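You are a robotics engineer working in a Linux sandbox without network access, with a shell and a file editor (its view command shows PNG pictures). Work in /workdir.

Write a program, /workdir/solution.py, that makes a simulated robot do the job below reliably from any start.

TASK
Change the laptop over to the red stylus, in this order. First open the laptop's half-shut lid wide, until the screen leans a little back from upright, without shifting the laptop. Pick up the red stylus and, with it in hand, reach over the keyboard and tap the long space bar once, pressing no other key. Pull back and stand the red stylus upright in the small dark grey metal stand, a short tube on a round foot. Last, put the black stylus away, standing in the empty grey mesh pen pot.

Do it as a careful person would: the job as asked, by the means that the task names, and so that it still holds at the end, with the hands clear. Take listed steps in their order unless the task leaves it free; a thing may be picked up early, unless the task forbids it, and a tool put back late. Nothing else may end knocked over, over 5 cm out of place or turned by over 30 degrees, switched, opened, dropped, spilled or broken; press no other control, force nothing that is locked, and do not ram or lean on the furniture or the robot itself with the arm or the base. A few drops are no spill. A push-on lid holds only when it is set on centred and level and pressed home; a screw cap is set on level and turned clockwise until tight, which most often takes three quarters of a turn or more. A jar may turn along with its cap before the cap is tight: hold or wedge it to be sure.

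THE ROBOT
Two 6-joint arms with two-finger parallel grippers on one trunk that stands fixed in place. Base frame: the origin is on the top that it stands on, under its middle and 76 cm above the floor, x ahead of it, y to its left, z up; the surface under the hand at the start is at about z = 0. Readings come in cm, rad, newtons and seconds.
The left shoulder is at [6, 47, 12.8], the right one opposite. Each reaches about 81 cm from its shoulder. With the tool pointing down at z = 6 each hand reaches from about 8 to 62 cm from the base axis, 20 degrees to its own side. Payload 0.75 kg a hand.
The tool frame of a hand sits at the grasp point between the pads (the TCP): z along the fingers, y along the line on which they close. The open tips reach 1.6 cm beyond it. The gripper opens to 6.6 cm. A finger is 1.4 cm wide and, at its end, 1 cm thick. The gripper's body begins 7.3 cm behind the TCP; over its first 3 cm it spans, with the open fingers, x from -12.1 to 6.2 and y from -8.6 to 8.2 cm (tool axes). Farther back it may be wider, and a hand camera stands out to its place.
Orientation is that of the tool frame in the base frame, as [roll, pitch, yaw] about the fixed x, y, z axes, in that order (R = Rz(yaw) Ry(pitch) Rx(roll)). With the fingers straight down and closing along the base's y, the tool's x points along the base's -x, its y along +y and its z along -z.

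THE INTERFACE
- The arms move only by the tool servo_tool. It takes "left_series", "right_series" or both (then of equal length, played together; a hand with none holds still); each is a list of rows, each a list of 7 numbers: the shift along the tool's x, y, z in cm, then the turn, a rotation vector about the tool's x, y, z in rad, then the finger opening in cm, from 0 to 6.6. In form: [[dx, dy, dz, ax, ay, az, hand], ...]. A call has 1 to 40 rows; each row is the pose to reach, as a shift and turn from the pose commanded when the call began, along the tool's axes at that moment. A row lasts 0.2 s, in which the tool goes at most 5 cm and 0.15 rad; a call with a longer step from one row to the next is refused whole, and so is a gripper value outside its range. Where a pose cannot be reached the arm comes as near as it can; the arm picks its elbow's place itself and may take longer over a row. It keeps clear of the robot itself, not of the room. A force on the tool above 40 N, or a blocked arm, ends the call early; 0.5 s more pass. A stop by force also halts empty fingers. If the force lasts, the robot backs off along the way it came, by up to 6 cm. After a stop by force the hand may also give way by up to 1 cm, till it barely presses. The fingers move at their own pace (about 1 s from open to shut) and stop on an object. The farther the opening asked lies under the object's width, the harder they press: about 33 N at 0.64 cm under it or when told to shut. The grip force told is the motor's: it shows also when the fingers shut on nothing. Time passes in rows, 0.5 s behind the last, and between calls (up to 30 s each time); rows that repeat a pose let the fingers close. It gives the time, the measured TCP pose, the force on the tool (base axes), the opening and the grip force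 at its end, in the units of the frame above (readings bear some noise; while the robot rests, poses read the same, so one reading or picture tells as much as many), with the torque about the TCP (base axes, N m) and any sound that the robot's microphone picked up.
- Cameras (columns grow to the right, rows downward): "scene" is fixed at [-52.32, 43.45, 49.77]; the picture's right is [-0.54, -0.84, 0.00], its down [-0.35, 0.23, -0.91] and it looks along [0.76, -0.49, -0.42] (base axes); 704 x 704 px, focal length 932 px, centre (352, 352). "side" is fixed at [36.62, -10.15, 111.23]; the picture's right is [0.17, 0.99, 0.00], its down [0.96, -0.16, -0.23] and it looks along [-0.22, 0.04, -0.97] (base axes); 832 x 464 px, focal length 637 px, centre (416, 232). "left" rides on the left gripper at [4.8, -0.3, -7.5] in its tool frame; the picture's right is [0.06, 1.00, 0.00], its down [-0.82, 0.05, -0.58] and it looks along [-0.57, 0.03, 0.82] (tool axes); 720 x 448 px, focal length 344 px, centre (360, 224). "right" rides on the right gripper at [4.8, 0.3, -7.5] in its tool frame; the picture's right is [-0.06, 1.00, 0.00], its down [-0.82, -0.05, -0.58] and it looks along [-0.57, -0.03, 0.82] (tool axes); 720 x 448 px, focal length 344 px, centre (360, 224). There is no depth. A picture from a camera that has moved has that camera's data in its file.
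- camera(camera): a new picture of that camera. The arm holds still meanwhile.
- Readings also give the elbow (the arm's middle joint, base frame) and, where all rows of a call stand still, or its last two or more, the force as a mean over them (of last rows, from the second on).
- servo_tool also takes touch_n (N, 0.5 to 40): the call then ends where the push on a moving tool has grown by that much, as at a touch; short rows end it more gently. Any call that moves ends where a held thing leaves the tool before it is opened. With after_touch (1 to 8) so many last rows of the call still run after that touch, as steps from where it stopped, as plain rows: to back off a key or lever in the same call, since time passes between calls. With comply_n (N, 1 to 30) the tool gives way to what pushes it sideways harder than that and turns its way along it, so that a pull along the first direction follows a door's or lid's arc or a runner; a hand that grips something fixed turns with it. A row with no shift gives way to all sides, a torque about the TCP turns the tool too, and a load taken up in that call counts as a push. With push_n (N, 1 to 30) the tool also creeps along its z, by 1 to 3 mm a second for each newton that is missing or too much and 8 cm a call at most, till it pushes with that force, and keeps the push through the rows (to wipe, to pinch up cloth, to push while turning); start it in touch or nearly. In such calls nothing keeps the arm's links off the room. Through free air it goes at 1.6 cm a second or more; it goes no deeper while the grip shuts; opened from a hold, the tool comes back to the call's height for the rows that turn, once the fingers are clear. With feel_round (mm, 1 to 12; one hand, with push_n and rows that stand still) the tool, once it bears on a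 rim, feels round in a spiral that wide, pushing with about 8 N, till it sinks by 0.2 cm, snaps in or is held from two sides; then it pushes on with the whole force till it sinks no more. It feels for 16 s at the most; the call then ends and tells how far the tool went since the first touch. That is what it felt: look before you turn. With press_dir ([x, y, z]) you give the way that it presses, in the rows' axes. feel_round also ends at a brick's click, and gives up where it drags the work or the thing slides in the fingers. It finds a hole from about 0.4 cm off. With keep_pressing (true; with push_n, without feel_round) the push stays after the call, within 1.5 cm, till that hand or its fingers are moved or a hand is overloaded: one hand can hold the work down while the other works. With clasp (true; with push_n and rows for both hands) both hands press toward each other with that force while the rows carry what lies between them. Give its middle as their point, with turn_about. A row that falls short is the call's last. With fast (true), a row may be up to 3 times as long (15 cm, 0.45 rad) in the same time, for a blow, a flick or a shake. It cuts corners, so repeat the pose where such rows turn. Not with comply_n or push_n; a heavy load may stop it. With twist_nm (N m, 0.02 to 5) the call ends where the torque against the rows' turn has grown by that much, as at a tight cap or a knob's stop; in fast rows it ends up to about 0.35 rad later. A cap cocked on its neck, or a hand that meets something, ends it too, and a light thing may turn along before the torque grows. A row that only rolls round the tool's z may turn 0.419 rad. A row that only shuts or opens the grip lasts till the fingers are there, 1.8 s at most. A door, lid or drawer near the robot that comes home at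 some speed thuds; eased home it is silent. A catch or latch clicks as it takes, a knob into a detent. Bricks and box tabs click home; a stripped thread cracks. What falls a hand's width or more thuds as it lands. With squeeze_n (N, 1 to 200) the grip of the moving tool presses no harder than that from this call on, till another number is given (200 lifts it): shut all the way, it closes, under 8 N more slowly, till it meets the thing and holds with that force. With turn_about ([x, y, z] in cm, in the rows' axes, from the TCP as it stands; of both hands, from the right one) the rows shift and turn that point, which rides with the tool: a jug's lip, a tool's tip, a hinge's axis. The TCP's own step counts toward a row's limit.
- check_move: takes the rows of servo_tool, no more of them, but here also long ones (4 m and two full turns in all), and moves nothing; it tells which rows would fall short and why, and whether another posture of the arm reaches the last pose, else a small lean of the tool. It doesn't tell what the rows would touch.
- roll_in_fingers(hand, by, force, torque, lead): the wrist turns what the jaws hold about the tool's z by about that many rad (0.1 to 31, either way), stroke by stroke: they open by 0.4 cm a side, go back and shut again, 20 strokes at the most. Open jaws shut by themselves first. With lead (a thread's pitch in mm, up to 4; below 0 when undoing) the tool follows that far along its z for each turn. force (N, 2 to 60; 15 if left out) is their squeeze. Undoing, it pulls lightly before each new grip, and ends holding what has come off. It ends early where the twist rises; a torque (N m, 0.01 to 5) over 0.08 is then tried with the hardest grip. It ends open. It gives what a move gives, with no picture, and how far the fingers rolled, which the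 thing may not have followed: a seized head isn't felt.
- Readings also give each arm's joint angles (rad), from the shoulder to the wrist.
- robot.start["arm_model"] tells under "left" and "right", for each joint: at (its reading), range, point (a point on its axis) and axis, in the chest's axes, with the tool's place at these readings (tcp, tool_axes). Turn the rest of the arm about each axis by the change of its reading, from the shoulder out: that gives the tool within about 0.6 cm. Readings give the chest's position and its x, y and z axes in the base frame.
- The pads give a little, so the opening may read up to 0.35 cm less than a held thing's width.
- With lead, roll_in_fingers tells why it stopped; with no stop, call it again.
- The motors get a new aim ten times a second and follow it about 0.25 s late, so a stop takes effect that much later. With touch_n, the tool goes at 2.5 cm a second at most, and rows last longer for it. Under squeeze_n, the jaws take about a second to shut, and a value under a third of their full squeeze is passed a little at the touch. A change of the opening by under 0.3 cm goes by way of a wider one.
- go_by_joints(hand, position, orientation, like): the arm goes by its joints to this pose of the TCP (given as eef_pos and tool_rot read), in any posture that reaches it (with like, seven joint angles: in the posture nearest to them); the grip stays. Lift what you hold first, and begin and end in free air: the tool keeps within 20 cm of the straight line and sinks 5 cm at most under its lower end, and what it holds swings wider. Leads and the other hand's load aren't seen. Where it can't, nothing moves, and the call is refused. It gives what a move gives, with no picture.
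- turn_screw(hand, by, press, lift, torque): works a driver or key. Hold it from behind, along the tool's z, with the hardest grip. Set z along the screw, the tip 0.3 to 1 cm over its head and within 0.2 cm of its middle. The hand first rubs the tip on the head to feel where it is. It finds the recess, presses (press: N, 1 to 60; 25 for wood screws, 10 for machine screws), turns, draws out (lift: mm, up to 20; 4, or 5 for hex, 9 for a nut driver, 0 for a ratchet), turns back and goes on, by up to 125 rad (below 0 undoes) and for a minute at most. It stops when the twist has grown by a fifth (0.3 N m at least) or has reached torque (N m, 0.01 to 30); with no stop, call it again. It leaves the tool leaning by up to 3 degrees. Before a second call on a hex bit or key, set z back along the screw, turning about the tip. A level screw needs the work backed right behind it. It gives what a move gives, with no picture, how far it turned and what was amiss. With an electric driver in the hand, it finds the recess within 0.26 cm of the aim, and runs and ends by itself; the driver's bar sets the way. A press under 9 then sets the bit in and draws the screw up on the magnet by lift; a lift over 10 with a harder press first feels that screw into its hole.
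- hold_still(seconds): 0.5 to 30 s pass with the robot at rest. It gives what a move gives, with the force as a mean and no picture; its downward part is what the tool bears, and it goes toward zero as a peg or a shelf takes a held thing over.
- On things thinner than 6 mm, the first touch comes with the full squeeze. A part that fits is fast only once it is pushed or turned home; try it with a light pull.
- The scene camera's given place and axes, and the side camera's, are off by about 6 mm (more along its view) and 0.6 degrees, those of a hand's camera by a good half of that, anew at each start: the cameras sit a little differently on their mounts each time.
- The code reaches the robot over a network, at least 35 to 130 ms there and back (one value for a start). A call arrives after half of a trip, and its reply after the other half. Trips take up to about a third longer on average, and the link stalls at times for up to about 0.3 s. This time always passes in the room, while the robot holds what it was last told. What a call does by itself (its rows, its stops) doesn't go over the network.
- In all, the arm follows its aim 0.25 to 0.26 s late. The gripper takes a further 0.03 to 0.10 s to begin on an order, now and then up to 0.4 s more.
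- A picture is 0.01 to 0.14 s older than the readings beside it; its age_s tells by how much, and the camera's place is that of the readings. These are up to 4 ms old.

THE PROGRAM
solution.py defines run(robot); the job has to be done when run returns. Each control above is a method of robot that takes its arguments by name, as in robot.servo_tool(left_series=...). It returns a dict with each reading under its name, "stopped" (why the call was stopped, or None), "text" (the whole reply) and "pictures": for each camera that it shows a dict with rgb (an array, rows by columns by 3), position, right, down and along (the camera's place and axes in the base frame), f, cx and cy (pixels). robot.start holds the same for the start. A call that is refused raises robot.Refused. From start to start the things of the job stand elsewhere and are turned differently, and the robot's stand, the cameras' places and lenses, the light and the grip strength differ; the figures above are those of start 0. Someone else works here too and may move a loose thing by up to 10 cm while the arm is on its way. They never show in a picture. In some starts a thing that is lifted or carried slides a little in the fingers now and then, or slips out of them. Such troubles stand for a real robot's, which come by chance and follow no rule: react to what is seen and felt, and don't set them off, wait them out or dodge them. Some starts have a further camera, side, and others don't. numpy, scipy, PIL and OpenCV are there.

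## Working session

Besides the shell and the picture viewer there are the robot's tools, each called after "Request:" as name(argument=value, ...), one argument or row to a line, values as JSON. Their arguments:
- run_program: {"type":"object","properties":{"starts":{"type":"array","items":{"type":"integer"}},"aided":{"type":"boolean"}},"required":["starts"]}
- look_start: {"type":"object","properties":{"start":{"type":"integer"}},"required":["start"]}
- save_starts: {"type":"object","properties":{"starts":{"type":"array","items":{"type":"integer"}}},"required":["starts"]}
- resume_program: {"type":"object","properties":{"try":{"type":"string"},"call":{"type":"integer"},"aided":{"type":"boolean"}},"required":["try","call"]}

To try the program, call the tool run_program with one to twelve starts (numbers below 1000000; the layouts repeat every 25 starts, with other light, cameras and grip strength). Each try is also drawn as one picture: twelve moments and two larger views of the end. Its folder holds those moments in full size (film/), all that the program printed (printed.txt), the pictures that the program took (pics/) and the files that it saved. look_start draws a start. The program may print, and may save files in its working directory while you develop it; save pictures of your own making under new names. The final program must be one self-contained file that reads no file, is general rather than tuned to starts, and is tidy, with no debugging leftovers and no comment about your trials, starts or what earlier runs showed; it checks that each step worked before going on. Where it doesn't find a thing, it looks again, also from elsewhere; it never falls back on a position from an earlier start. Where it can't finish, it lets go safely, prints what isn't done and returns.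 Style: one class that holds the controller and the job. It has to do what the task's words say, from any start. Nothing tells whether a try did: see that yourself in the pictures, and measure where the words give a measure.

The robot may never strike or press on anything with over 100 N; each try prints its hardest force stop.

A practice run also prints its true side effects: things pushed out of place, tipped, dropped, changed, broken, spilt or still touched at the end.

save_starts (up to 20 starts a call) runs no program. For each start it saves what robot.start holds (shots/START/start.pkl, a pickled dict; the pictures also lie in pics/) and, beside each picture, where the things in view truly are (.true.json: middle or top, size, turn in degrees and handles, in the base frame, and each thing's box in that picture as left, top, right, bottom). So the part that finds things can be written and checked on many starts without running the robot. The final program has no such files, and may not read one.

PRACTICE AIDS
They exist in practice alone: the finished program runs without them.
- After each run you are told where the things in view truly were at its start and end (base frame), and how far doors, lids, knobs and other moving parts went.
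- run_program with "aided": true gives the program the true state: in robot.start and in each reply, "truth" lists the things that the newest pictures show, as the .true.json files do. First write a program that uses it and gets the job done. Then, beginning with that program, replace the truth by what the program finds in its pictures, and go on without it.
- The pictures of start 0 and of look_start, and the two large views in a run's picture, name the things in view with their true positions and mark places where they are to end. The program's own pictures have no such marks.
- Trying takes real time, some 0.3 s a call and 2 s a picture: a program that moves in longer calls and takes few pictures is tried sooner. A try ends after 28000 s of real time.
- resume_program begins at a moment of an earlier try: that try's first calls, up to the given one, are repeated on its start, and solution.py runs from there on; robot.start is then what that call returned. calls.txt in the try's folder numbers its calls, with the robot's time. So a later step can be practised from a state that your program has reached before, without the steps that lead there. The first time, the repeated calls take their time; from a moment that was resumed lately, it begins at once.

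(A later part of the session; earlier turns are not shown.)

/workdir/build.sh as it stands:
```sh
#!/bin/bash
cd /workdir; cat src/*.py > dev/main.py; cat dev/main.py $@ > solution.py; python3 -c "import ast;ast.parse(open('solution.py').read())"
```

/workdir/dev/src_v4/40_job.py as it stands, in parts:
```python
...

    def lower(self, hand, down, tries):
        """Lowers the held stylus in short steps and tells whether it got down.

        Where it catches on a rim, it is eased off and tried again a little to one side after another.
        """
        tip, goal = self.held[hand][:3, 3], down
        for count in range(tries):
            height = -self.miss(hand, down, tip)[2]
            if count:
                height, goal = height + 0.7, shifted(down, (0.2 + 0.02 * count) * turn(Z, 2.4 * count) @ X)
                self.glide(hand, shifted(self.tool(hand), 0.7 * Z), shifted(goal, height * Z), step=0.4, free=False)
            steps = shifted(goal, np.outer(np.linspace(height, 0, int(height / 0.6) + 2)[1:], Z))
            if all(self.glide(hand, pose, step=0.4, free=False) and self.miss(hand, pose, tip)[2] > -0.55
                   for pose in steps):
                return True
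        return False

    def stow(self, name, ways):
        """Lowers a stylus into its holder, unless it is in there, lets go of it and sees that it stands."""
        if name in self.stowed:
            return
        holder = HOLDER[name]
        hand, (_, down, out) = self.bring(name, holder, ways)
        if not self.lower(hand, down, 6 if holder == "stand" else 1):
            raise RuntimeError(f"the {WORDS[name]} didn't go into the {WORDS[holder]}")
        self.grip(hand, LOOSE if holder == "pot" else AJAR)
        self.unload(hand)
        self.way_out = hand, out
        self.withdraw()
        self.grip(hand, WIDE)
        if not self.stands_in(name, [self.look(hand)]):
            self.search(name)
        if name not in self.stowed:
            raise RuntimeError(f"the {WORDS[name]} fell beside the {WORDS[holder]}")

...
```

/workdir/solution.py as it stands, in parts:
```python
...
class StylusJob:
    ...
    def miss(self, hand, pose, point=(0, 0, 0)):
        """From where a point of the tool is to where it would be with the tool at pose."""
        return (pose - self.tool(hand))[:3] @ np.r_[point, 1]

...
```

Request:
run_program(
  starts=[508,509,513,533,534,538],
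)

```text
start 508: the program ran to its end; ended at 332 s after 262 calls; force stops 0; side effects: none; picture: runs/035_start508/film.png
truly, at the start (base frame, cm): laptop lid middle [42.2, 10.2, 7.8], turned to 35.0 degrees (shut 0.0, open 105.0); stylus middle [11.8, -0.8, 0.5], turned 140.0 degrees; space bar middle [39.5, 12.3, 1.1], slid to -0.0 (shut 0.0, open 0.1); stylus stand top [2.7, -11.7, 0.8], turned 113.0 degrees; stylus middle [19.2, 26.4, 0.5], turned 22.0 degrees; pens top [28.9, -14.2, 0.4], turned -81.0 degrees; mug middle [33.0, -46.0, 5.3], turned 115.0 degrees; coaster middle [33.8, -47.6, 0.3], turned -90.0 degrees; left ctrl key middle [38.6, 22.3, 1.1], slid to -0.0 (shut 0.0, open 0.1); teaspoon middle [35.0, -55.5, 0.7], turned -6.0 degrees; fn key middle [38.8, 19.9, 1.1], slid to -0.0 (shut 0.0, open 0.1); left alt key middle [39.0, 18.0, 1.1], slid to -0.0 (shut 0.0, open 0.1); left shift key middle [40.6, 21.8, 1.1], slid to -0.0 (shut 0.0, open 0.1); letter z key middle [40.9, 18.7, 1.1], slid to -0.0 (shut 0.0, open 0.1); caps lock key middle [42.5, 22.4, 1.2], slid to -0.0 (shut 0.0, open 0.1); letter x key middle [41.0, 16.8, 1.1], slid to -0.0 (shut 0.0, open 0.1)
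truly, at the end (base frame, cm): laptop lid middle [54.1, 11.2, 11.7], turned to 103.5 degrees (shut 0.0, open 105.0); stylus middle [2.1, -11.8, 6.9], turned -150.0 degrees; space bar middle [39.5, 12.3, 1.1], slid to -0.0 (shut 0.0, open 0.1); stylus stand top [2.6, -11.7, 0.8], turned 113.0 degrees; stylus middle [29.4, -16.7, 6.5], turned -66.0 degrees; pens top [28.9, -14.2, 0.4], turned -81.0 degrees; mug middle [33.0, -46.0, 5.3], turned 115.0 degrees; coaster middle [33.8, -47.6, 0.3], turned -90.0 degrees; charging plug middle [30.0, 52.6, 0.4], turned -180.0 degrees; teaspoon middle [35.0, -55.5, 0.7], turned -6.0 degrees; charging cord middle [22.3, 58.4, 0.2]; memory card middle [19.2, -36.5, 0.1], turned -20.0 degrees; sticky notes middle [46.0, -52.0, 0.5], turned -76.0 degrees; lid middle [53.0, -76.0, 21.0], turned -90.0 degrees; kitchen timer dial middle [38.0, -73.0, 4.8], turned to 0.0 degrees (shut 0.0, open 355.0); tumbler middle [52.0, -64.0, 4.6], turned -90.0 degrees
truly, parts that move: laptop lid turns from 0 (shut) to 105 (open) degrees: 35 at the start, 35 to 103.5 on the way, 103.5 at the end; space bar slides from 0 (shut) to 1 (open) mm: -0 at the start, -0 to -0 on the way, -0 at the end; left ctrl key slides from 0 (shut) to 1 (open) mm: -0 at the start, -0 to -0 on the way, -0 at the end; fn key slides from 0 (shut) to 1 (open) mm: -0 at the start, -0 to -0 on the way, -0 at the end; left alt key slides from 0 (shut) to 1 (open) mm: -0 at the start, -0 to -0 on the way, -0 at the end; left shift key slides from 0 (shut) to 1 (open) mm: -0 at the start, -0 to -0 on the way, -0 at the end; letter z key slides from 0 (shut) to 1 (open) mm: -0 at the start, -0 to -0 on the way, -0 at the end; caps lock key slides from 0 (shut) to 1 (open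) mm: -0 at the start, -0 to -0 on the way, -0 at the end
All steps are done.

start 509: the program ran to its end; ended at 339 s after 281 calls; force stops 0; side effects: none; picture: runs/035_start509/film.png
truly, at the start (base frame, cm): laptop lid middle [42.2, 15.2, 7.8], turned to 35.0 degrees (shut 0.0, open 105.0); stylus middle [12.0, 9.5, 0.5], turned 64.0 degrees; stylus stand top [9.4, -10.2, 0.8], turned -141.0 degrees; stylus middle [16.8, 38.5, 0.5], turned 21.0 degrees; pens top [34.6, -13.6, 0.4], turned -74.0 degrees; mug middle [33.0, -41.0, 5.3], turned 115.0 degrees; coaster middle [33.8, -42.6, 0.3], turned -90.0 degrees; teaspoon middle [35.0, -50.5, 0.7], turned -6.0 degrees; kitchen timer dial middle [38.0, -68.0, 4.8], turned to 0.0 degrees (shut 0.0, open 355.0); sticky notes middle [46.0, -47.0, 0.5], turned -76.0 degrees; trackpad middle [33.5, 14.4, 0.8], slid to -0.0 (shut 0.0, open 0.1); memory card middle [19.2, -31.5, 0.1], turned -20.0 degrees; laptop middle [40.0, 15.0, 0.7], turned -85.0 degrees; kitchen timer middle [38.0, -68.0, 1.7], turned -100.0 degrees; notebook middle [18.0, -65.0, 0.7], turned -98.0 degrees; tumbler middle [52.0, -59.0, 4.6], turned -90.0 degrees
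truly, at the end (base frame, cm): laptop lid middle [54.3, 16.2, 11.6], turned to 104.3 degrees (shut 0.0, open 105.0); stylus middle [9.7, -10.5, 6.9], turned 2.0 degrees; stylus stand top [9.4, -10.2, 0.8], turned -141.0 degrees; stylus middle [33.5, -12.8, 5.9], turned 127.0 degrees; pens top [34.6, -13.6, 0.4], turned -74.0 degrees; mug middle [33.0, -41.0, 5.3], turned 115.0 degrees; coaster middle [33.8, -42.6, 0.3], turned -90.0 degrees; teaspoon middle [35.0, -50.5, 0.7], turned -6.0 degrees; charging plug middle [30.0, 57.6, 0.4], turned -180.0 degrees; kitchen timer dial middle [38.0, -68.0, 4.8], turned to 0.0 degrees (shut 0.0, open 355.0); sticky notes middle [46.0, -47.0, 0.5], turned -76.0 degrees; charging cord middle [22.3, 63.4, 0.2]; memory card middle [19.2, -31.5, 0.1], turned -20.0 degrees; left ctrl key middle [38.6, 27.3, 1.1], slid to -0.0 (shut 0.0, open 0.1); kitchen timer middle [38.0, -68.0, 1.7], turned -100.0 degrees; left shift key middle [40.6, 26.8, 1.1], slid to -0.0 (shut 0.0, open 0.1)
truly, parts that move: laptop lid turns from 0 (shut) to 105 (open) degrees: 35 at the start, 35 to 104.3 on the way, 104.3 at the end; kitchen timer dial turns from 0 (shut) to 355 (open) degrees: 0 at the start, 0 to 0 on the way, 0 at the end; trackpad slides from 0 (shut) to 1 (open) mm: -0 at the start, -0 to -0 on the way, -0 at the end; left ctrl key slides from 0 (shut) to 1 (open) mm: -0 at the start, -0 to -0 on the way, -0 at the end; left shift key slides from 0 (shut) to 1 (open) mm: -0 at the start, -0 to -0 on the way, -0 at the end; caps lock key slides from 0 (shut) to 1 (open) mm: -0 at the start, -0 to -0 on the way, -0 at the end; right alt key slides from 0 (shut) to 1 (open) mm: -0 at the start, -0 to -0 on the way, -0 at the end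; menu key slides from 0 (shut) to 1 (open) mm: -0 at the start, -0 to -0 on the way, -0 at the end
All steps are done.

start 513: the program ran to its end; ended at 280 s after 220 calls; force stops 0; side effects: none; picture: runs/035_start513/film.png
truly, at the start (base frame, cm): laptop lid middle [47.2, 10.2, 7.8], turned to 35.0 degrees (shut 0.0, open 105.0); stylus middle [13.2, 11.5, 0.5], turned -158.0 degrees; space bar middle [44.5, 12.3, 1.1], slid to -0.0 (shut 0.0, open 0.1); stylus stand top [9.8, -12.0, 0.8], turned 100.0 degrees; stylus middle [13.1, 29.2, 0.5], turned 28.0 degrees; pens top [34.0, -16.8, 0.4], turned 82.0 degrees; mug middle [38.0, -46.0, 5.3], turned 115.0 degrees; coaster middle [38.8, -47.6, 0.3], turned -90.0 degrees; memory card middle [24.2, -36.5, 0.1], turned -20.0 degrees; left ctrl key middle [43.6, 22.3, 1.1], slid to -0.0 (shut 0.0, open 0.1); fn key middle [43.8, 19.9, 1.1], slid to -0.0 (shut 0.0, open 0.1); trackpad middle [38.5, 9.4, 0.8], slid to -0.0 (shut 0.0, open 0.1); left alt key middle [44.0, 18.0, 1.1], slid to -0.0 (shut 0.0, open 0.1); teaspoon middle [40.0, -55.5, 0.7], turned -6.0 degrees; left shift key middle [45.6, 21.8, 1.1], slid to -0.0 (shut 0.0, open 0.1); letter z key middle [45.9, 18.7, 1.1], slid to -0.0 (shut 0.0, open 0.1)
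truly, at the end (base frame, cm): laptop lid middle [59.1, 11.2, 11.7], turned to 103.5 degrees (shut 0.0, open 105.0); stylus middle [9.8, -12.4, 6.9], turned -98.0 degrees; space bar middle [44.5, 12.3, 1.1], slid to -0.0 (shut 0.0, open 0.1); stylus stand top [9.7, -11.9, 0.8], turned 100.0 degrees; stylus middle [33.9, -19.2, 6.3], turned -103.0 degrees; pens top [34.0, -16.8, 0.4], turned 82.0 degrees; mug middle [38.0, -46.0, 5.3], turned 115.0 degrees; charging plug middle [35.0, 52.6, 0.4], turned -180.0 degrees; coaster middle [38.8, -47.6, 0.3], turned -90.0 degrees; charging cord middle [27.3, 58.4, 0.2]; memory card middle [24.2, -36.5, 0.1], turned -20.0 degrees; teaspoon middle [40.0, -55.5, 0.7], turned -6.0 degrees; sticky notes middle [51.0, -52.0, 0.5], turned -76.0 degrees; computer mouse middle [17.5, -26.0, 1.9], turned 6.0 degrees; notebook middle [23.0, -70.0, 0.7], turned -98.0 degrees; kitchen timer dial middle [43.0, -73.0, 4.8], turned to 0.0 degrees (shut 0.0, open 355.0)
truly, parts that move: laptop lid turns from 0 (shut) to 105 (open) degrees: 35 at the start, 35 to 103.5 on the way, 103.5 at the end; space bar slides from 0 (shut) to 1 (open) mm: -0 at the start, -0 to -0 on the way, -0 at the end; left ctrl key slides from 0 (shut) to 1 (open) mm: -0 at the start, -0 to -0 on the way, -0 at the end; fn key slides from 0 (shut) to 1 (open) mm: -0 at the start, -0 to -0 on the way, -0 at the end; trackpad slides from 0 (shut) to 1 (open) mm: -0 at the start, -0 to -0 on the way, -0 at the end; left alt key slides from 0 (shut) to 1 (open) mm: -0 at the start, -0 to -0 on the way, -0 at the end; left shift key slides from 0 (shut) to 1 (open) mm: -0 at the start, -0 to -0 on the way, -0 at the end; letter z key slides from 0 (shut) to 1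 (open) mm: -0 at the start, -0 to -0 on the way, -0 at the end
All steps are done.

start 533: the program ran to its end; ended at 305 s after 260 calls; force stops 0; side effects: none; picture: runs/035_start533/film.png
truly, at the start (base frame, cm): laptop lid middle [42.2, 10.2, 7.8], turned to 35.0 degrees (shut 0.0, open 105.0); stylus middle [11.8, -0.8, 0.5], turned 140.0 degrees; space bar middle [39.5, 12.3, 1.1], slid to -0.0 (shut 0.0, open 0.1); stylus stand top [2.7, -11.7, 0.8], turned 113.0 degrees; stylus middle [19.2, 26.4, 0.5], turned 22.0 degrees; pens top [28.9, -14.2, 0.4], turned -81.0 degrees; mug middle [33.0, -46.0, 5.3], turned 115.0 degrees; coaster middle [33.8, -47.6, 0.3], turned -90.0 degrees; left ctrl key middle [38.6, 22.3, 1.1], slid to -0.0 (shut 0.0, open 0.1); fn key middle [38.8, 19.9, 1.1], slid to -0.0 (shut 0.0, open 0.1); left alt key middle [39.0, 18.0, 1.1], slid to -0.0 (shut 0.0, open 0.1); left shift key middle [40.6, 21.8, 1.1], slid to -0.0 (shut 0.0, open 0.1); teaspoon middle [35.0, -55.5, 0.7], turned -6.0 degrees; letter z key middle [40.9, 18.7, 1.1], slid to -0.0 (shut 0.0, open 0.1); letter x key middle [41.0, 16.8, 1.1], slid to -0.0 (shut 0.0, open 0.1); trackpad middle [33.5, 9.4, 0.8], slid to -0.0 (shut 0.0, open 0.1)
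truly, at the end (base frame, cm): laptop lid middle [54.2, 11.2, 11.7], turned to 104.1 degrees (shut 0.0, open 105.0); stylus middle [2.9, -12.1, 6.9], turned -82.0 degrees; space bar middle [39.5, 12.3, 1.1], slid to -0.0 (shut 0.0, open 0.1); stylus stand top [2.7, -11.6, 0.8], turned 113.0 degrees; stylus middle [28.6, -16.8, 6.4], turned -145.0 degrees; pens top [28.9, -14.2, 0.4], turned -81.0 degrees; mug middle [33.0, -46.0, 5.3], turned 115.0 degrees; coaster middle [33.8, -47.6, 0.3], turned -90.0 degrees; charging plug middle [30.0, 52.6, 0.4], turned -180.0 degrees; teaspoon middle [35.0, -55.5, 0.7], turned -6.0 degrees; charging cord middle [22.3, 58.4, 0.2]; memory card middle [19.2, -36.5, 0.1], turned -20.0 degrees; sticky notes middle [46.0, -52.0, 0.5], turned -76.0 degrees; lid middle [53.0, -76.0, 21.0], turned -90.0 degrees; kitchen timer dial middle [38.0, -73.0, 4.8], turned to 0.0 degrees (shut 0.0, open 355.0); computer mouse middle [12.5, -26.0, 1.9], turned 6.0 degrees
truly, parts that move: laptop lid turns from 0 (shut) to 105 (open) degrees: 35 at the start, 35 to 104.1 on the way, 104.1 at the end; space bar slides from 0 (shut) to 1 (open) mm: -0 at the start, -0 to -0 on the way, -0 at the end; left ctrl key slides from 0 (shut) to 1 (open) mm: -0 at the start, -0 to -0 on the way, -0 at the end; fn key slides from 0 (shut) to 1 (open) mm: -0 at the start, -0 to -0 on the way, -0 at the end; left alt key slides from 0 (shut) to 1 (open) mm: -0 at the start, -0 to -0 on the way, -0 at the end; left shift key slides from 0 (shut) to 1 (open) mm: -0 at the start, -0 to -0 on the way, -0 at the end; letter z key slides from 0 (shut) to 1 (open) mm: -0 at the start, -0 to -0 on the way, -0 at the end; letter x key slides from 0 (shut) to 1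 (open) mm: -0 at the start, -0 to -0 on the way, -0 at the end
All steps are done.

start 534: the program ran to its end; ended at 274 s after 241 calls; force stops 0; side effects: none; picture: runs/035_start534/film.png
truly, at the start (base frame, cm): laptop lid middle [42.2, 15.2, 7.8], turned to 35.0 degrees (shut 0.0, open 105.0); stylus middle [12.0, 9.5, 0.5], turned 64.0 degrees; space bar middle [39.5, 17.3, 1.1], slid to -0.0 (shut 0.0, open 0.1); stylus stand top [9.4, -10.2, 0.8], turned -141.0 degrees; stylus middle [16.8, 38.5, 0.5], turned 21.0 degrees; pens top [34.6, -13.6, 0.4], turned -74.0 degrees; mug middle [33.0, -41.0, 5.3], turned 115.0 degrees; coaster middle [33.8, -42.6, 0.3], turned -90.0 degrees; teaspoon middle [35.0, -50.5, 0.7], turned -6.0 degrees; left ctrl key middle [38.6, 27.3, 1.1], slid to -0.0 (shut 0.0, open 0.1); left shift key middle [40.6, 26.8, 1.1], slid to -0.0 (shut 0.0, open 0.1); caps lock key middle [42.5, 27.4, 1.2], slid to -0.0 (shut 0.0, open 0.1); tab key middle [44.3, 27.8, 1.2], slid to -0.0 (shut 0.0, open 0.1); fn key middle [38.8, 24.9, 1.1], slid to -0.0 (shut 0.0, open 0.1); accent key middle [46.2, 28.5, 1.3], slid to -0.0 (shut 0.0, open 0.1); kitchen timer dial middle [38.0, -68.0, 4.8], turned to 0.0 degrees (shut 0.0, open 355.0)
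truly, at the end (base frame, cm): laptop lid middle [54.1, 16.2, 11.7], turned to 103.6 degrees (shut 0.0, open 105.0); stylus middle [9.7, -10.3, 6.9], turned 13.0 degrees; space bar middle [39.5, 17.3, 1.1], slid to -0.0 (shut 0.0, open 0.1); stylus stand top [9.4, -10.2, 0.8], turned -141.0 degrees; stylus middle [34.8, -15.0, 6.0], turned -83.0 degrees; pens top [34.6, -13.6, 0.4], turned -74.0 degrees; mug middle [33.0, -41.0, 5.3], turned 115.0 degrees; coaster middle [33.8, -42.6, 0.3], turned -90.0 degrees; teaspoon middle [35.0, -50.5, 0.7], turned -6.0 degrees; charging plug middle [30.0, 57.6, 0.4], turned -180.0 degrees; kitchen timer dial middle [38.0, -68.0, 4.8], turned to 0.0 degrees (shut 0.0, open 355.0); sticky notes middle [46.0, -47.0, 0.5], turned -76.0 degrees; charging cord middle [22.3, 63.4, 0.2]; memory card middle [19.2, -31.5, 0.1], turned -20.0 degrees; left ctrl key middle [38.6, 27.3, 1.1], slid to -0.0 (shut 0.0, open 0.1); kitchen timer middle [38.0, -68.0, 1.7], turned -100.0 degrees
truly, parts that move: laptop lid turns from 0 (shut) to 105 (open) degrees: 35 at the start, 35 to 103.6 on the way, 103.6 at the end; space bar slides from 0 (shut) to 1 (open) mm: -0 at the start, -0 to -0 on the way, -0 at the end; left ctrl key slides from 0 (shut) to 1 (open) mm: -0 at the start, -0 to -0 on the way, -0 at the end; left shift key slides from 0 (shut) to 1 (open) mm: -0 at the start, -0 to -0 on the way, -0 at the end; caps lock key slides from 0 (shut) to 1 (open) mm: -0 at the start, -0 to -0 on the way, -0 at the end; tab key slides from 0 (shut) to 1 (open) mm: -0 at the start, -0 to -0 on the way, -0 at the end; fn key slides from 0 (shut) to 1 (open) mm: -0 at the start, -0 to -0 on the way, -0 at the end; accent key slides from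 0 (shut) to 1 (open) mm: -0 at the start, -0 to -0 on the way, -0 at the end
All steps are done.

start 538: the program ran to its end; ended at 263 s after 223 calls; force stops 0; side effects: none; picture: runs/035_start538/film.png
truly, at the start (base frame, cm): laptop lid middle [47.2, 10.2, 7.8], turned to 35.0 degrees (shut 0.0, open 105.0); stylus middle [13.2, 11.5, 0.5], turned -158.0 degrees; space bar middle [44.5, 12.3, 1.1], slid to -0.0 (shut 0.0, open 0.1); stylus stand top [9.8, -12.0, 0.8], turned 100.0 degrees; stylus middle [13.1, 29.2, 0.5], turned 28.0 degrees; pens top [34.0, -16.8, 0.4], turned 82.0 degrees; mug middle [38.0, -46.0, 5.3], turned 115.0 degrees; coaster middle [38.8, -47.6, 0.3], turned -90.0 degrees; memory card middle [24.2, -36.5, 0.1], turned -20.0 degrees; left ctrl key middle [43.6, 22.3, 1.1], slid to -0.0 (shut 0.0, open 0.1); fn key middle [43.8, 19.9, 1.1], slid to -0.0 (shut 0.0, open 0.1); trackpad middle [38.5, 9.4, 0.8], slid to -0.0 (shut 0.0, open 0.1); left alt key middle [44.0, 18.0, 1.1], slid to -0.0 (shut 0.0, open 0.1); teaspoon middle [40.0, -55.5, 0.7], turned -6.0 degrees; left shift key middle [45.6, 21.8, 1.1], slid to -0.0 (shut 0.0, open 0.1); letter z key middle [45.9, 18.7, 1.1], slid to -0.0 (shut 0.0, open 0.1)
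truly, at the end (base frame, cm): laptop lid middle [59.2, 11.2, 11.7], turned to 104.2 degrees (shut 0.0, open 105.0); stylus middle [9.9, -12.4, 6.9], turned -111.0 degrees; space bar middle [44.5, 12.3, 1.1], slid to -0.0 (shut 0.0, open 0.1); stylus stand top [9.8, -12.0, 0.8], turned 100.0 degrees; stylus middle [33.2, -17.7, 6.0], turned -134.0 degrees; pens top [34.0, -16.8, 0.4], turned 82.0 degrees; mug middle [38.0, -46.0, 5.3], turned 115.0 degrees; coaster middle [38.8, -47.6, 0.3], turned -90.0 degrees; memory card middle [24.2, -36.5, 0.1], turned -20.0 degrees; teaspoon middle [40.0, -55.5, 0.7], turned -6.0 degrees; sticky notes middle [51.0, -52.0, 0.5], turned -76.0 degrees; computer mouse middle [17.5, -26.0, 1.9], turned 6.0 degrees; notebook middle [23.0, -70.0, 0.7], turned -98.0 degrees; kitchen timer dial middle [43.0, -73.0, 4.8], turned to 0.0 degrees (shut 0.0, open 355.0); lid middle [58.0, -76.0, 21.0], turned -90.0 degrees; pen pot middle [34.0, -16.8, 4.9], turned 82.0 degrees
truly, parts that move: laptop lid turns from 0 (shut) to 105 (open) degrees: 35 at the start, 35 to 104.2 on the way, 104.2 at the end; space bar slides from 0 (shut) to 1 (open) mm: -0 at the start, -0 to -0 on the way, -0 at the end; left ctrl key slides from 0 (shut) to 1 (open) mm: -0 at the start, -0 to -0 on the way, -0 at the end; fn key slides from 0 (shut) to 1 (open) mm: -0 at the start, -0 to -0 on the way, -0 at the end; trackpad slides from 0 (shut) to 1 (open) mm: -0 at the start, -0 to -0 on the way, -0 at the end; left alt key slides from 0 (shut) to 1 (open) mm: -0 at the start, -0 to -0 on the way, -0 at the end; left shift key slides from 0 (shut) to 1 (open) mm: -0 at the start, -0 to -0 on the way, -0 at the end; letter z key slides from 0 (shut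) to 1 (open) mm: -0 at the start, -0 to -0 on the way, -0 at the end
All steps are done.
```

```bash
cd /workdir && cp dev/final_034.py solution.py; python3 - <<'E'
import glob,re,numpy as np
for f in sorted(glob.glob('runs/035_*/log.txt')):
    t=open(f).read();a,b=t.split('stow black',1)
    for tag,x in(('stand',a),('pot',b)):
        L=re.findall(r'#lower (\w+) z (\S+) miss \[([^\]]*)\]',x)
        print(f[5:-8],tag,' '.join('%s:%+.2f'%(z,float(m.split()[2])) for _,z,m in L))
E
cd dev; python3 scan.py 035; sed -n '/stow black/,$p' ../runs/035_start509/log.txt | cut -c1-190
```

```text
035_start508 stand 5.28:+0.08 4.79:-0.01 3.98:+0.20 3.48:+0.10 3.07:-0.08 2.46:-0.07 1.95:-0.15 1.22:-0.02
035_start508 pot 10.71:-0.06 9.86:+0.21 9.58:-0.09 9.00:-0.08 8.15:+0.20 7.60:+0.17 7.49:-0.29 6.65:-0.03 5.77:+0.27 5.50:-0.03 4.85:+0.04 4.39:-0.07 3.67:+0.08 2.84:+0.34 2.71:-0.11
035_start509 stand 5.36:+0.02 4.50:+0.28 4.32:-0.14 3.54:+0.05 2.88:+0.11 2.27:+0.12 1.67:+0.13 1.04:+0.16
035_start509 pot 10.97:-0.45 10.32:-0.36 9.37:+0.02 9.03:-0.21 8.76:-0.50 7.62:+0.07 7.22:-0.10 6.77:-0.21 5.61:+0.39 5.50:-0.07 4.80:+0.07 4.22:+0.08 3.59:+0.14 3.00:+0.17 2.61:-0.01
035_start513 stand 5.06:+0.07 4.53:+0.03 3.77:+0.22 3.68:-0.26 2.77:+0.08 2.19:+0.09 1.59:+0.11
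035_start513 pot 10.83:-0.26 9.69:+0.30 9.19:+0.22 8.86:-0.03 8.33:-0.08 7.61:+0.06 7.00:+0.09 6.35:+0.15 5.60:+0.32 5.47:-0.13 4.72:+0.04 4.09:+0.09 3.61:-0.01
035_start533 stand 5.28:+0.26 4.92:+0.07 4.37:+0.08 3.84:+0.07 3.45:-0.08 2.61:+0.22 2.28:+0.00 1.75:-0.01 1.11:+0.09
035_start533 pot 10.68:-0.13 10.09:-0.11 9.52:-0.10 8.77:+0.08 8.08:+0.20 7.63:+0.08 6.99:+0.15 6.43:+0.15 5.91:+0.10 5.32:+0.12 4.87:-0.00 4.18:+0.12 3.70:+0.04 3.29:-0.12 2.57:+0.03
035_start534 stand 5.45:+0.08 4.96:+0.03 4.46:-0.01 3.94:-0.04 3.42:-0.06 2.76:+0.06 2.29:-0.01 1.83:-0.09 1.25:-0.05
035_start534 pot 10.58:-0.05 9.96:+0.02 9.31:+0.09 8.92:-0.08 8.35:-0.08 7.76:-0.06 6.92:+0.22 6.45:+0.12 5.76:+0.24 5.15:+0.29 5.00:-0.13 4.37:-0.07 3.61:+0.12 2.96:+0.20 2.35:+0.25 1.92:+0.12 1.50:-0.03 0.81:+0.09
035_start538 stand 5.24:+0.11 4.91:-0.15 4.11:+0.06 3.42:+0.16 3.08:-0.10 2.37:+0.02 1.69:+0.10 1.07:+0.13
035_start538 pot 10.67:-0.21 9.90:-0.01 9.37:-0.06 8.54:+0.21 8.18:-0.01 7.54:+0.06 6.99:+0.04 6.69:-0.24 5.98:-0.10 5.38:-0.06 4.80:-0.05 4.44:-0.27 3.63:-0.03
== 035_start508 clicks 1 stow 0.67 0.46 lid 35.3 103.6 picks 3 332  real 461
== 035_start509 clicks 1 stow 0.70 0.35 lid 35.0 104.4 picks 3 338  real 523
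== 035_start513 clicks 1 stow 0.59 0.52 lid 34.7 104.3 picks 2 280  real 433
== 035_start533 clicks 1 stow 0.60 0.38 lid 34.8 105.0 picks 3 305  real 479
== 035_start534 clicks 1 stow 0.70 0.44 lid 34.8 102.2 picks 2 274  real 399
    246 measure_held v33 -> True [-0.03 0.02 -0.03 -0.49 -0.26] q0.26
== 035_start538 clicks 1 stow 0.61 0.45 lid 35.2 104.6 picks 2 263  real 422
 217  stow black pot_ways
 217   bring black pot pot_ways
 217    pick black .
 217      check 1 left hand would fall short: row 1 (row 1: the arm would meet the robot's body; short by 2.6 cm and 0.157 rad; no clear p
 217      check 1 left hand would fall short: row 1 (row 1: the arm would meet the robot's body; short by 2.3 cm and 0.157 rad; no clear p
 217      check 1 left hand would fall short: row 1 (row 1: the arm would meet the robot's body; short by 2.9 cm and 0.175 rad; no clear p
 217      check 1 left hand would fall short: row 1 (row 1: the arm would meet the robot's body; short by 3.2 cm and 0.209 rad; no clear p
 217      check 1 left hand would fall short: row 1 (row 1: the arm would meet the robot's body; short by 3.3 cm and 0.209 rad; no clear p
 217      check 1 left hand would fall short: row 1 (row 1: the arm would meet the robot's body; short by 1.6 cm and 0.105 rad; no clear p
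 217      check 1 left hand would fall short: row 1 (row 1: the arm would meet the robot's body; short by 3.3 cm and 0.052 rad; no clear p
 227     approach . -> pick -3.96/3.10 left tip [-8.78  0.    7.76] dir [-0.82  0.    0.57]
 228     find black v29 [16.81 38.49  3.5 ] -> True [ 16.77  38.46 201.02] [0.67, 0.67]
 232     find black v30 [16.77 38.46  3.51] -> True [ 16.78  38.45 201.06] [0.71, 0.71]
 234      #settle pick miss [-0.02  0.16  0.02] F [2. 0. 6.] lag [ 1.  1. -5. -4.  4.  4.]
 236     grip left . -> w 1.21
 239     measure_held v31 -> True [ 0.09  0.16  0.01  0.32 -1.95] q0.45
 250    approach . -> line_up -0.14/-0.14 left 188
 251    measure_held v32 -> True [-0.08  0.02  0.    0.79  0.66] q0.43
 251    find pot v32 [ 34.59 -13.37] -> True [ 34.5  -13.49] [0.94, 0.94]
 251    lay left .
 268     approach . -> lay 5.21/5.21 left [10.   16.    3.67]
 270     measure_held v33 -> True [-0.12 -0.14 -0.11  2.36  1.5 ] q0.41
 274      #settle lay miss [ 0.1   0.09 -0.29] F [ 2. -0. 11.] lag [-3. -5. -1.  1.  7. -4.]
 277    pick black .
 280     approach . -> pick 3.51/3.51 left tip [-5.01  0.    5.12] dir [-0.82  0.    0.57]
 282     find black v34 [ 9.99 15.91 -2.62] -> True [  10.09   15.74 -149.31] [0.75, 0.75]
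 286     find black v35 [10.09 15.74 -2.61] -> True [  10.09   15.76 -149.12] [0.72, 0.72]
 288      #settle pick miss [ 0.04  0.03 -0.03] F [ 3. -1.  6.] lag [-2. -0. -2. -7.  4.  7.]
 289     grip left . -> w 0.82
 292     measure_held v36 -> True [0.06 0.01 0.06 0.02 0.02] q0.54
 300    approach . -> line_up -0.29/-0.29 left 182
 302    measure_held v37 -> True [-0.26 -0.02 -0.    0.95  0.21] q0.41
 302    find pot v37 [ 34.5  -13.49] -> True [ 34.48 -13.48] [0.97, 0.97]
 307     #settle line_up miss [0.27 0.1  0.33] F [ 16. -27.   4.] lag [-3. 54.  1.  3.  6. -4.]
 308     #settle line_up miss [0.18 0.07 0.25] F [  4. -10.  -3.] lag [ 0. 52.  5.  2.  2. -7.]
 309    measure_held v38 -> True [ 0.01 -0.    0.03  0.36  0.07] q0.38
 309    find pot v38 [ 34.48 -13.48] -> True [ 34.45 -13.29] [0.93, 0.0]
 310     #settle line_up miss [0.1  0.03 0.21] F [ 12. -23.   1.] lag [ 4. 54.  3.  0. -5. -2.]
 312   #lower True z 10.97 miss [ 0.02 -0.03 -0.45] lag [  3.  51. -15. -11.  19.  13.] band [[8.0, 52.0], [-0.0, 16.0], [-6.0, 5.0]] gap 2.6
 313   #lower True z 10.32 miss [ 0.   -0.06 -0.36] lag [  3.  52. -16.  -7.  22.   9.] band [[8.0, 52.0], [-0.0, 16.0], [-6.0, 5.0]] gap 2.4
 315   #lower True z 9.37 miss [-0.08 -0.12  0.02] lag [ 1. 52. -2. -8. 10.  2.] band [[8.0, 52.0], [-0.0, 16.0], [-6.0, 5.0]] gap 2.3
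 316   #lower True z 9.03 miss [-0.07 -0.09 -0.21] lag [ 0. 52. -9. -9. 16.  4.] band [[8.0, 52.0], [-0.0, 16.0], [-6.0, 5.0]] gap 2.1
 317   #lower True z 8.76 miss [-0.1  0.  -0.5] lag [ -0.  50. -11.  -8.  15.   5.] band [[8.0, 52.0], [-0.0, 16.0], [-6.0, 5.0]] gap 2.0
 319   #lower True z 7.62 miss [0.04 0.03 0.07] lag [-1. 12. -7. -2. 11.  3.] band [[8.0, 52.0], [-0.0, 16.0], [-6.0, 5.0]] gap 1.8
 320   #lower True z 7.22 miss [-0.05  0.02 -0.1 ] lag [-2. 54. -8. -5. 11.  4.] band [[8.0, 52.0], [-0.0, 16.0], [-6.0, 5.0]] gap 1.8
 321   #lower True z 6.77 miss [-0.03 -0.06 -0.21] lag [-2. 51. -3. -7. 10.  5.] band [[8.0, 52.0], [-0.0, 16.0], [-6.0, 5.0]] gap 1.7
 322   #lower True z 5.61 miss [ 0.05 -0.07  0.39] lag [-2. 10.  6. -4.  0.  2.] band [[8.0, 52.0], [-0.0, 16.0], [-6.0, 5.0]] gap 1.5
 323   #lower True z 5.50 miss [ 0.04 -0.05 -0.07] lag [ -1.  11.  -7. -11.  15.  11.] band [[8.0, 52.0], [-0.0, 16.0], [-6.0, 5.0]] gap 1.5
 324   #lower True z 4.80 miss [ 0.18 -0.01  0.07] lag [ 0.  7.  2. -1.  7.  0.] band [[8.0, 52.0], [-0.0, 16.0], [-6.0, 5.0]] gap 1.4
 325   #lower True z 4.22 miss [0.16 0.   0.08] lag [ 2.  8.  1. -2.  7.  0.] band [[8.0, 52.0], [-0.0, 16.0], [-6.0, 5.0]] gap 1.3
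 327   #lower True z 3.59 miss [ 0.08 -0.02  0.14] lag [ 1.  9.  0.  0.  7. -4.] band [[8.0, 52.0], [-0.0, 16.0], [-6.0, 5.0]] gap 1.1
 328   #lower True z 3.00 miss [ 0.01 -0.09  0.17] lag [ 1.  8.  2. -7.  5.  3.] band [[8.0, 52.0], [-0.0, 16.0], [-6.0, 5.0]] gap 1.1
 329   #lower True z 2.61 miss [-0.01 -0.01 -0.01] lag [ 2.  9. -4. -8.  9.  4.] band [[8.0, 52.0], [-0.0, 16.0], [-6.0, 5.0]] gap 0.9
 334   stands_in black v39 -> True 0.35
 334  let_go
 338  real 523
```

```bash
cd /workdir && python3 - <<'E'
p='src/40_job.py';s=open(p).read()
a='''    def lower(self, hand, down, tries):
        """Lowers the held stylus in short steps and tells whether it got down.

        Where it catches on a rim, it is eased off and tried again a little to one side after another.
        """
        tip, goal = self.held[hand][:3, 3], down
'''
b='''    def lower(self, hand, down, holder):
        """Lowers the held stylus into a holder in short steps and tells whether it got down.

        Where it lags, it has caught. On the stand's rim it is eased off and tried again to one side after another.
        """
        tip, goal = self.held[hand][:3, 3], down
        tries, lag = (6, 0.55) if holder == "stand" else (1, 1.0)
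'''
assert a in s;s=s.replace(a,b)
a='self.miss(hand, pose, tip)[2] > -0.55';assert a in s;s=s.replace(a,'self.miss(hand, pose, tip)[2] > -lag')
a='self.lower(hand, down, 6 if holder == "stand" else 1)';assert a in s;s=s.replace(a,'self.lower(hand, down, holder)')
open(p,'w').write(s)
E
./build.sh && awk 'length>120' solution.py; diff dev/final_034.py solution.py; md5sum solution.py
```

```text
1190,1191c1190,1191
<     def lower(self, hand, down, tries):
<         """Lowers the held stylus in short steps and tells whether it got down.
---
>     def lower(self, hand, down, holder):
>         """Lowers the held stylus into a holder in short steps and tells whether it got down.
1193c1193
<         Where it catches on a rim, it is eased off and tried again a little to one side after another.
---
>         Where it lags, it has caught. On the stand's rim it is eased off and tried again to one side after another.
1195a1196
>         tries, lag = (6, 0.55) if holder == "stand" else (1, 1.0)
1202c1203
<             if all(self.glide(hand, pose, step=0.4, free=False) and self.miss(hand, pose, tip)[2] > -0.55
---
>             if all(self.glide(hand, pose, step=0.4, free=False) and self.miss(hand, pose, tip)[2] > -lag
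1213c1214
<         if not self.lower(hand, down, 6 if holder == "stand" else 1):
---
>         if not self.lower(hand, down, holder):
de4371e59b9ee8ca978f0d7ad068bd08  solution.py
```

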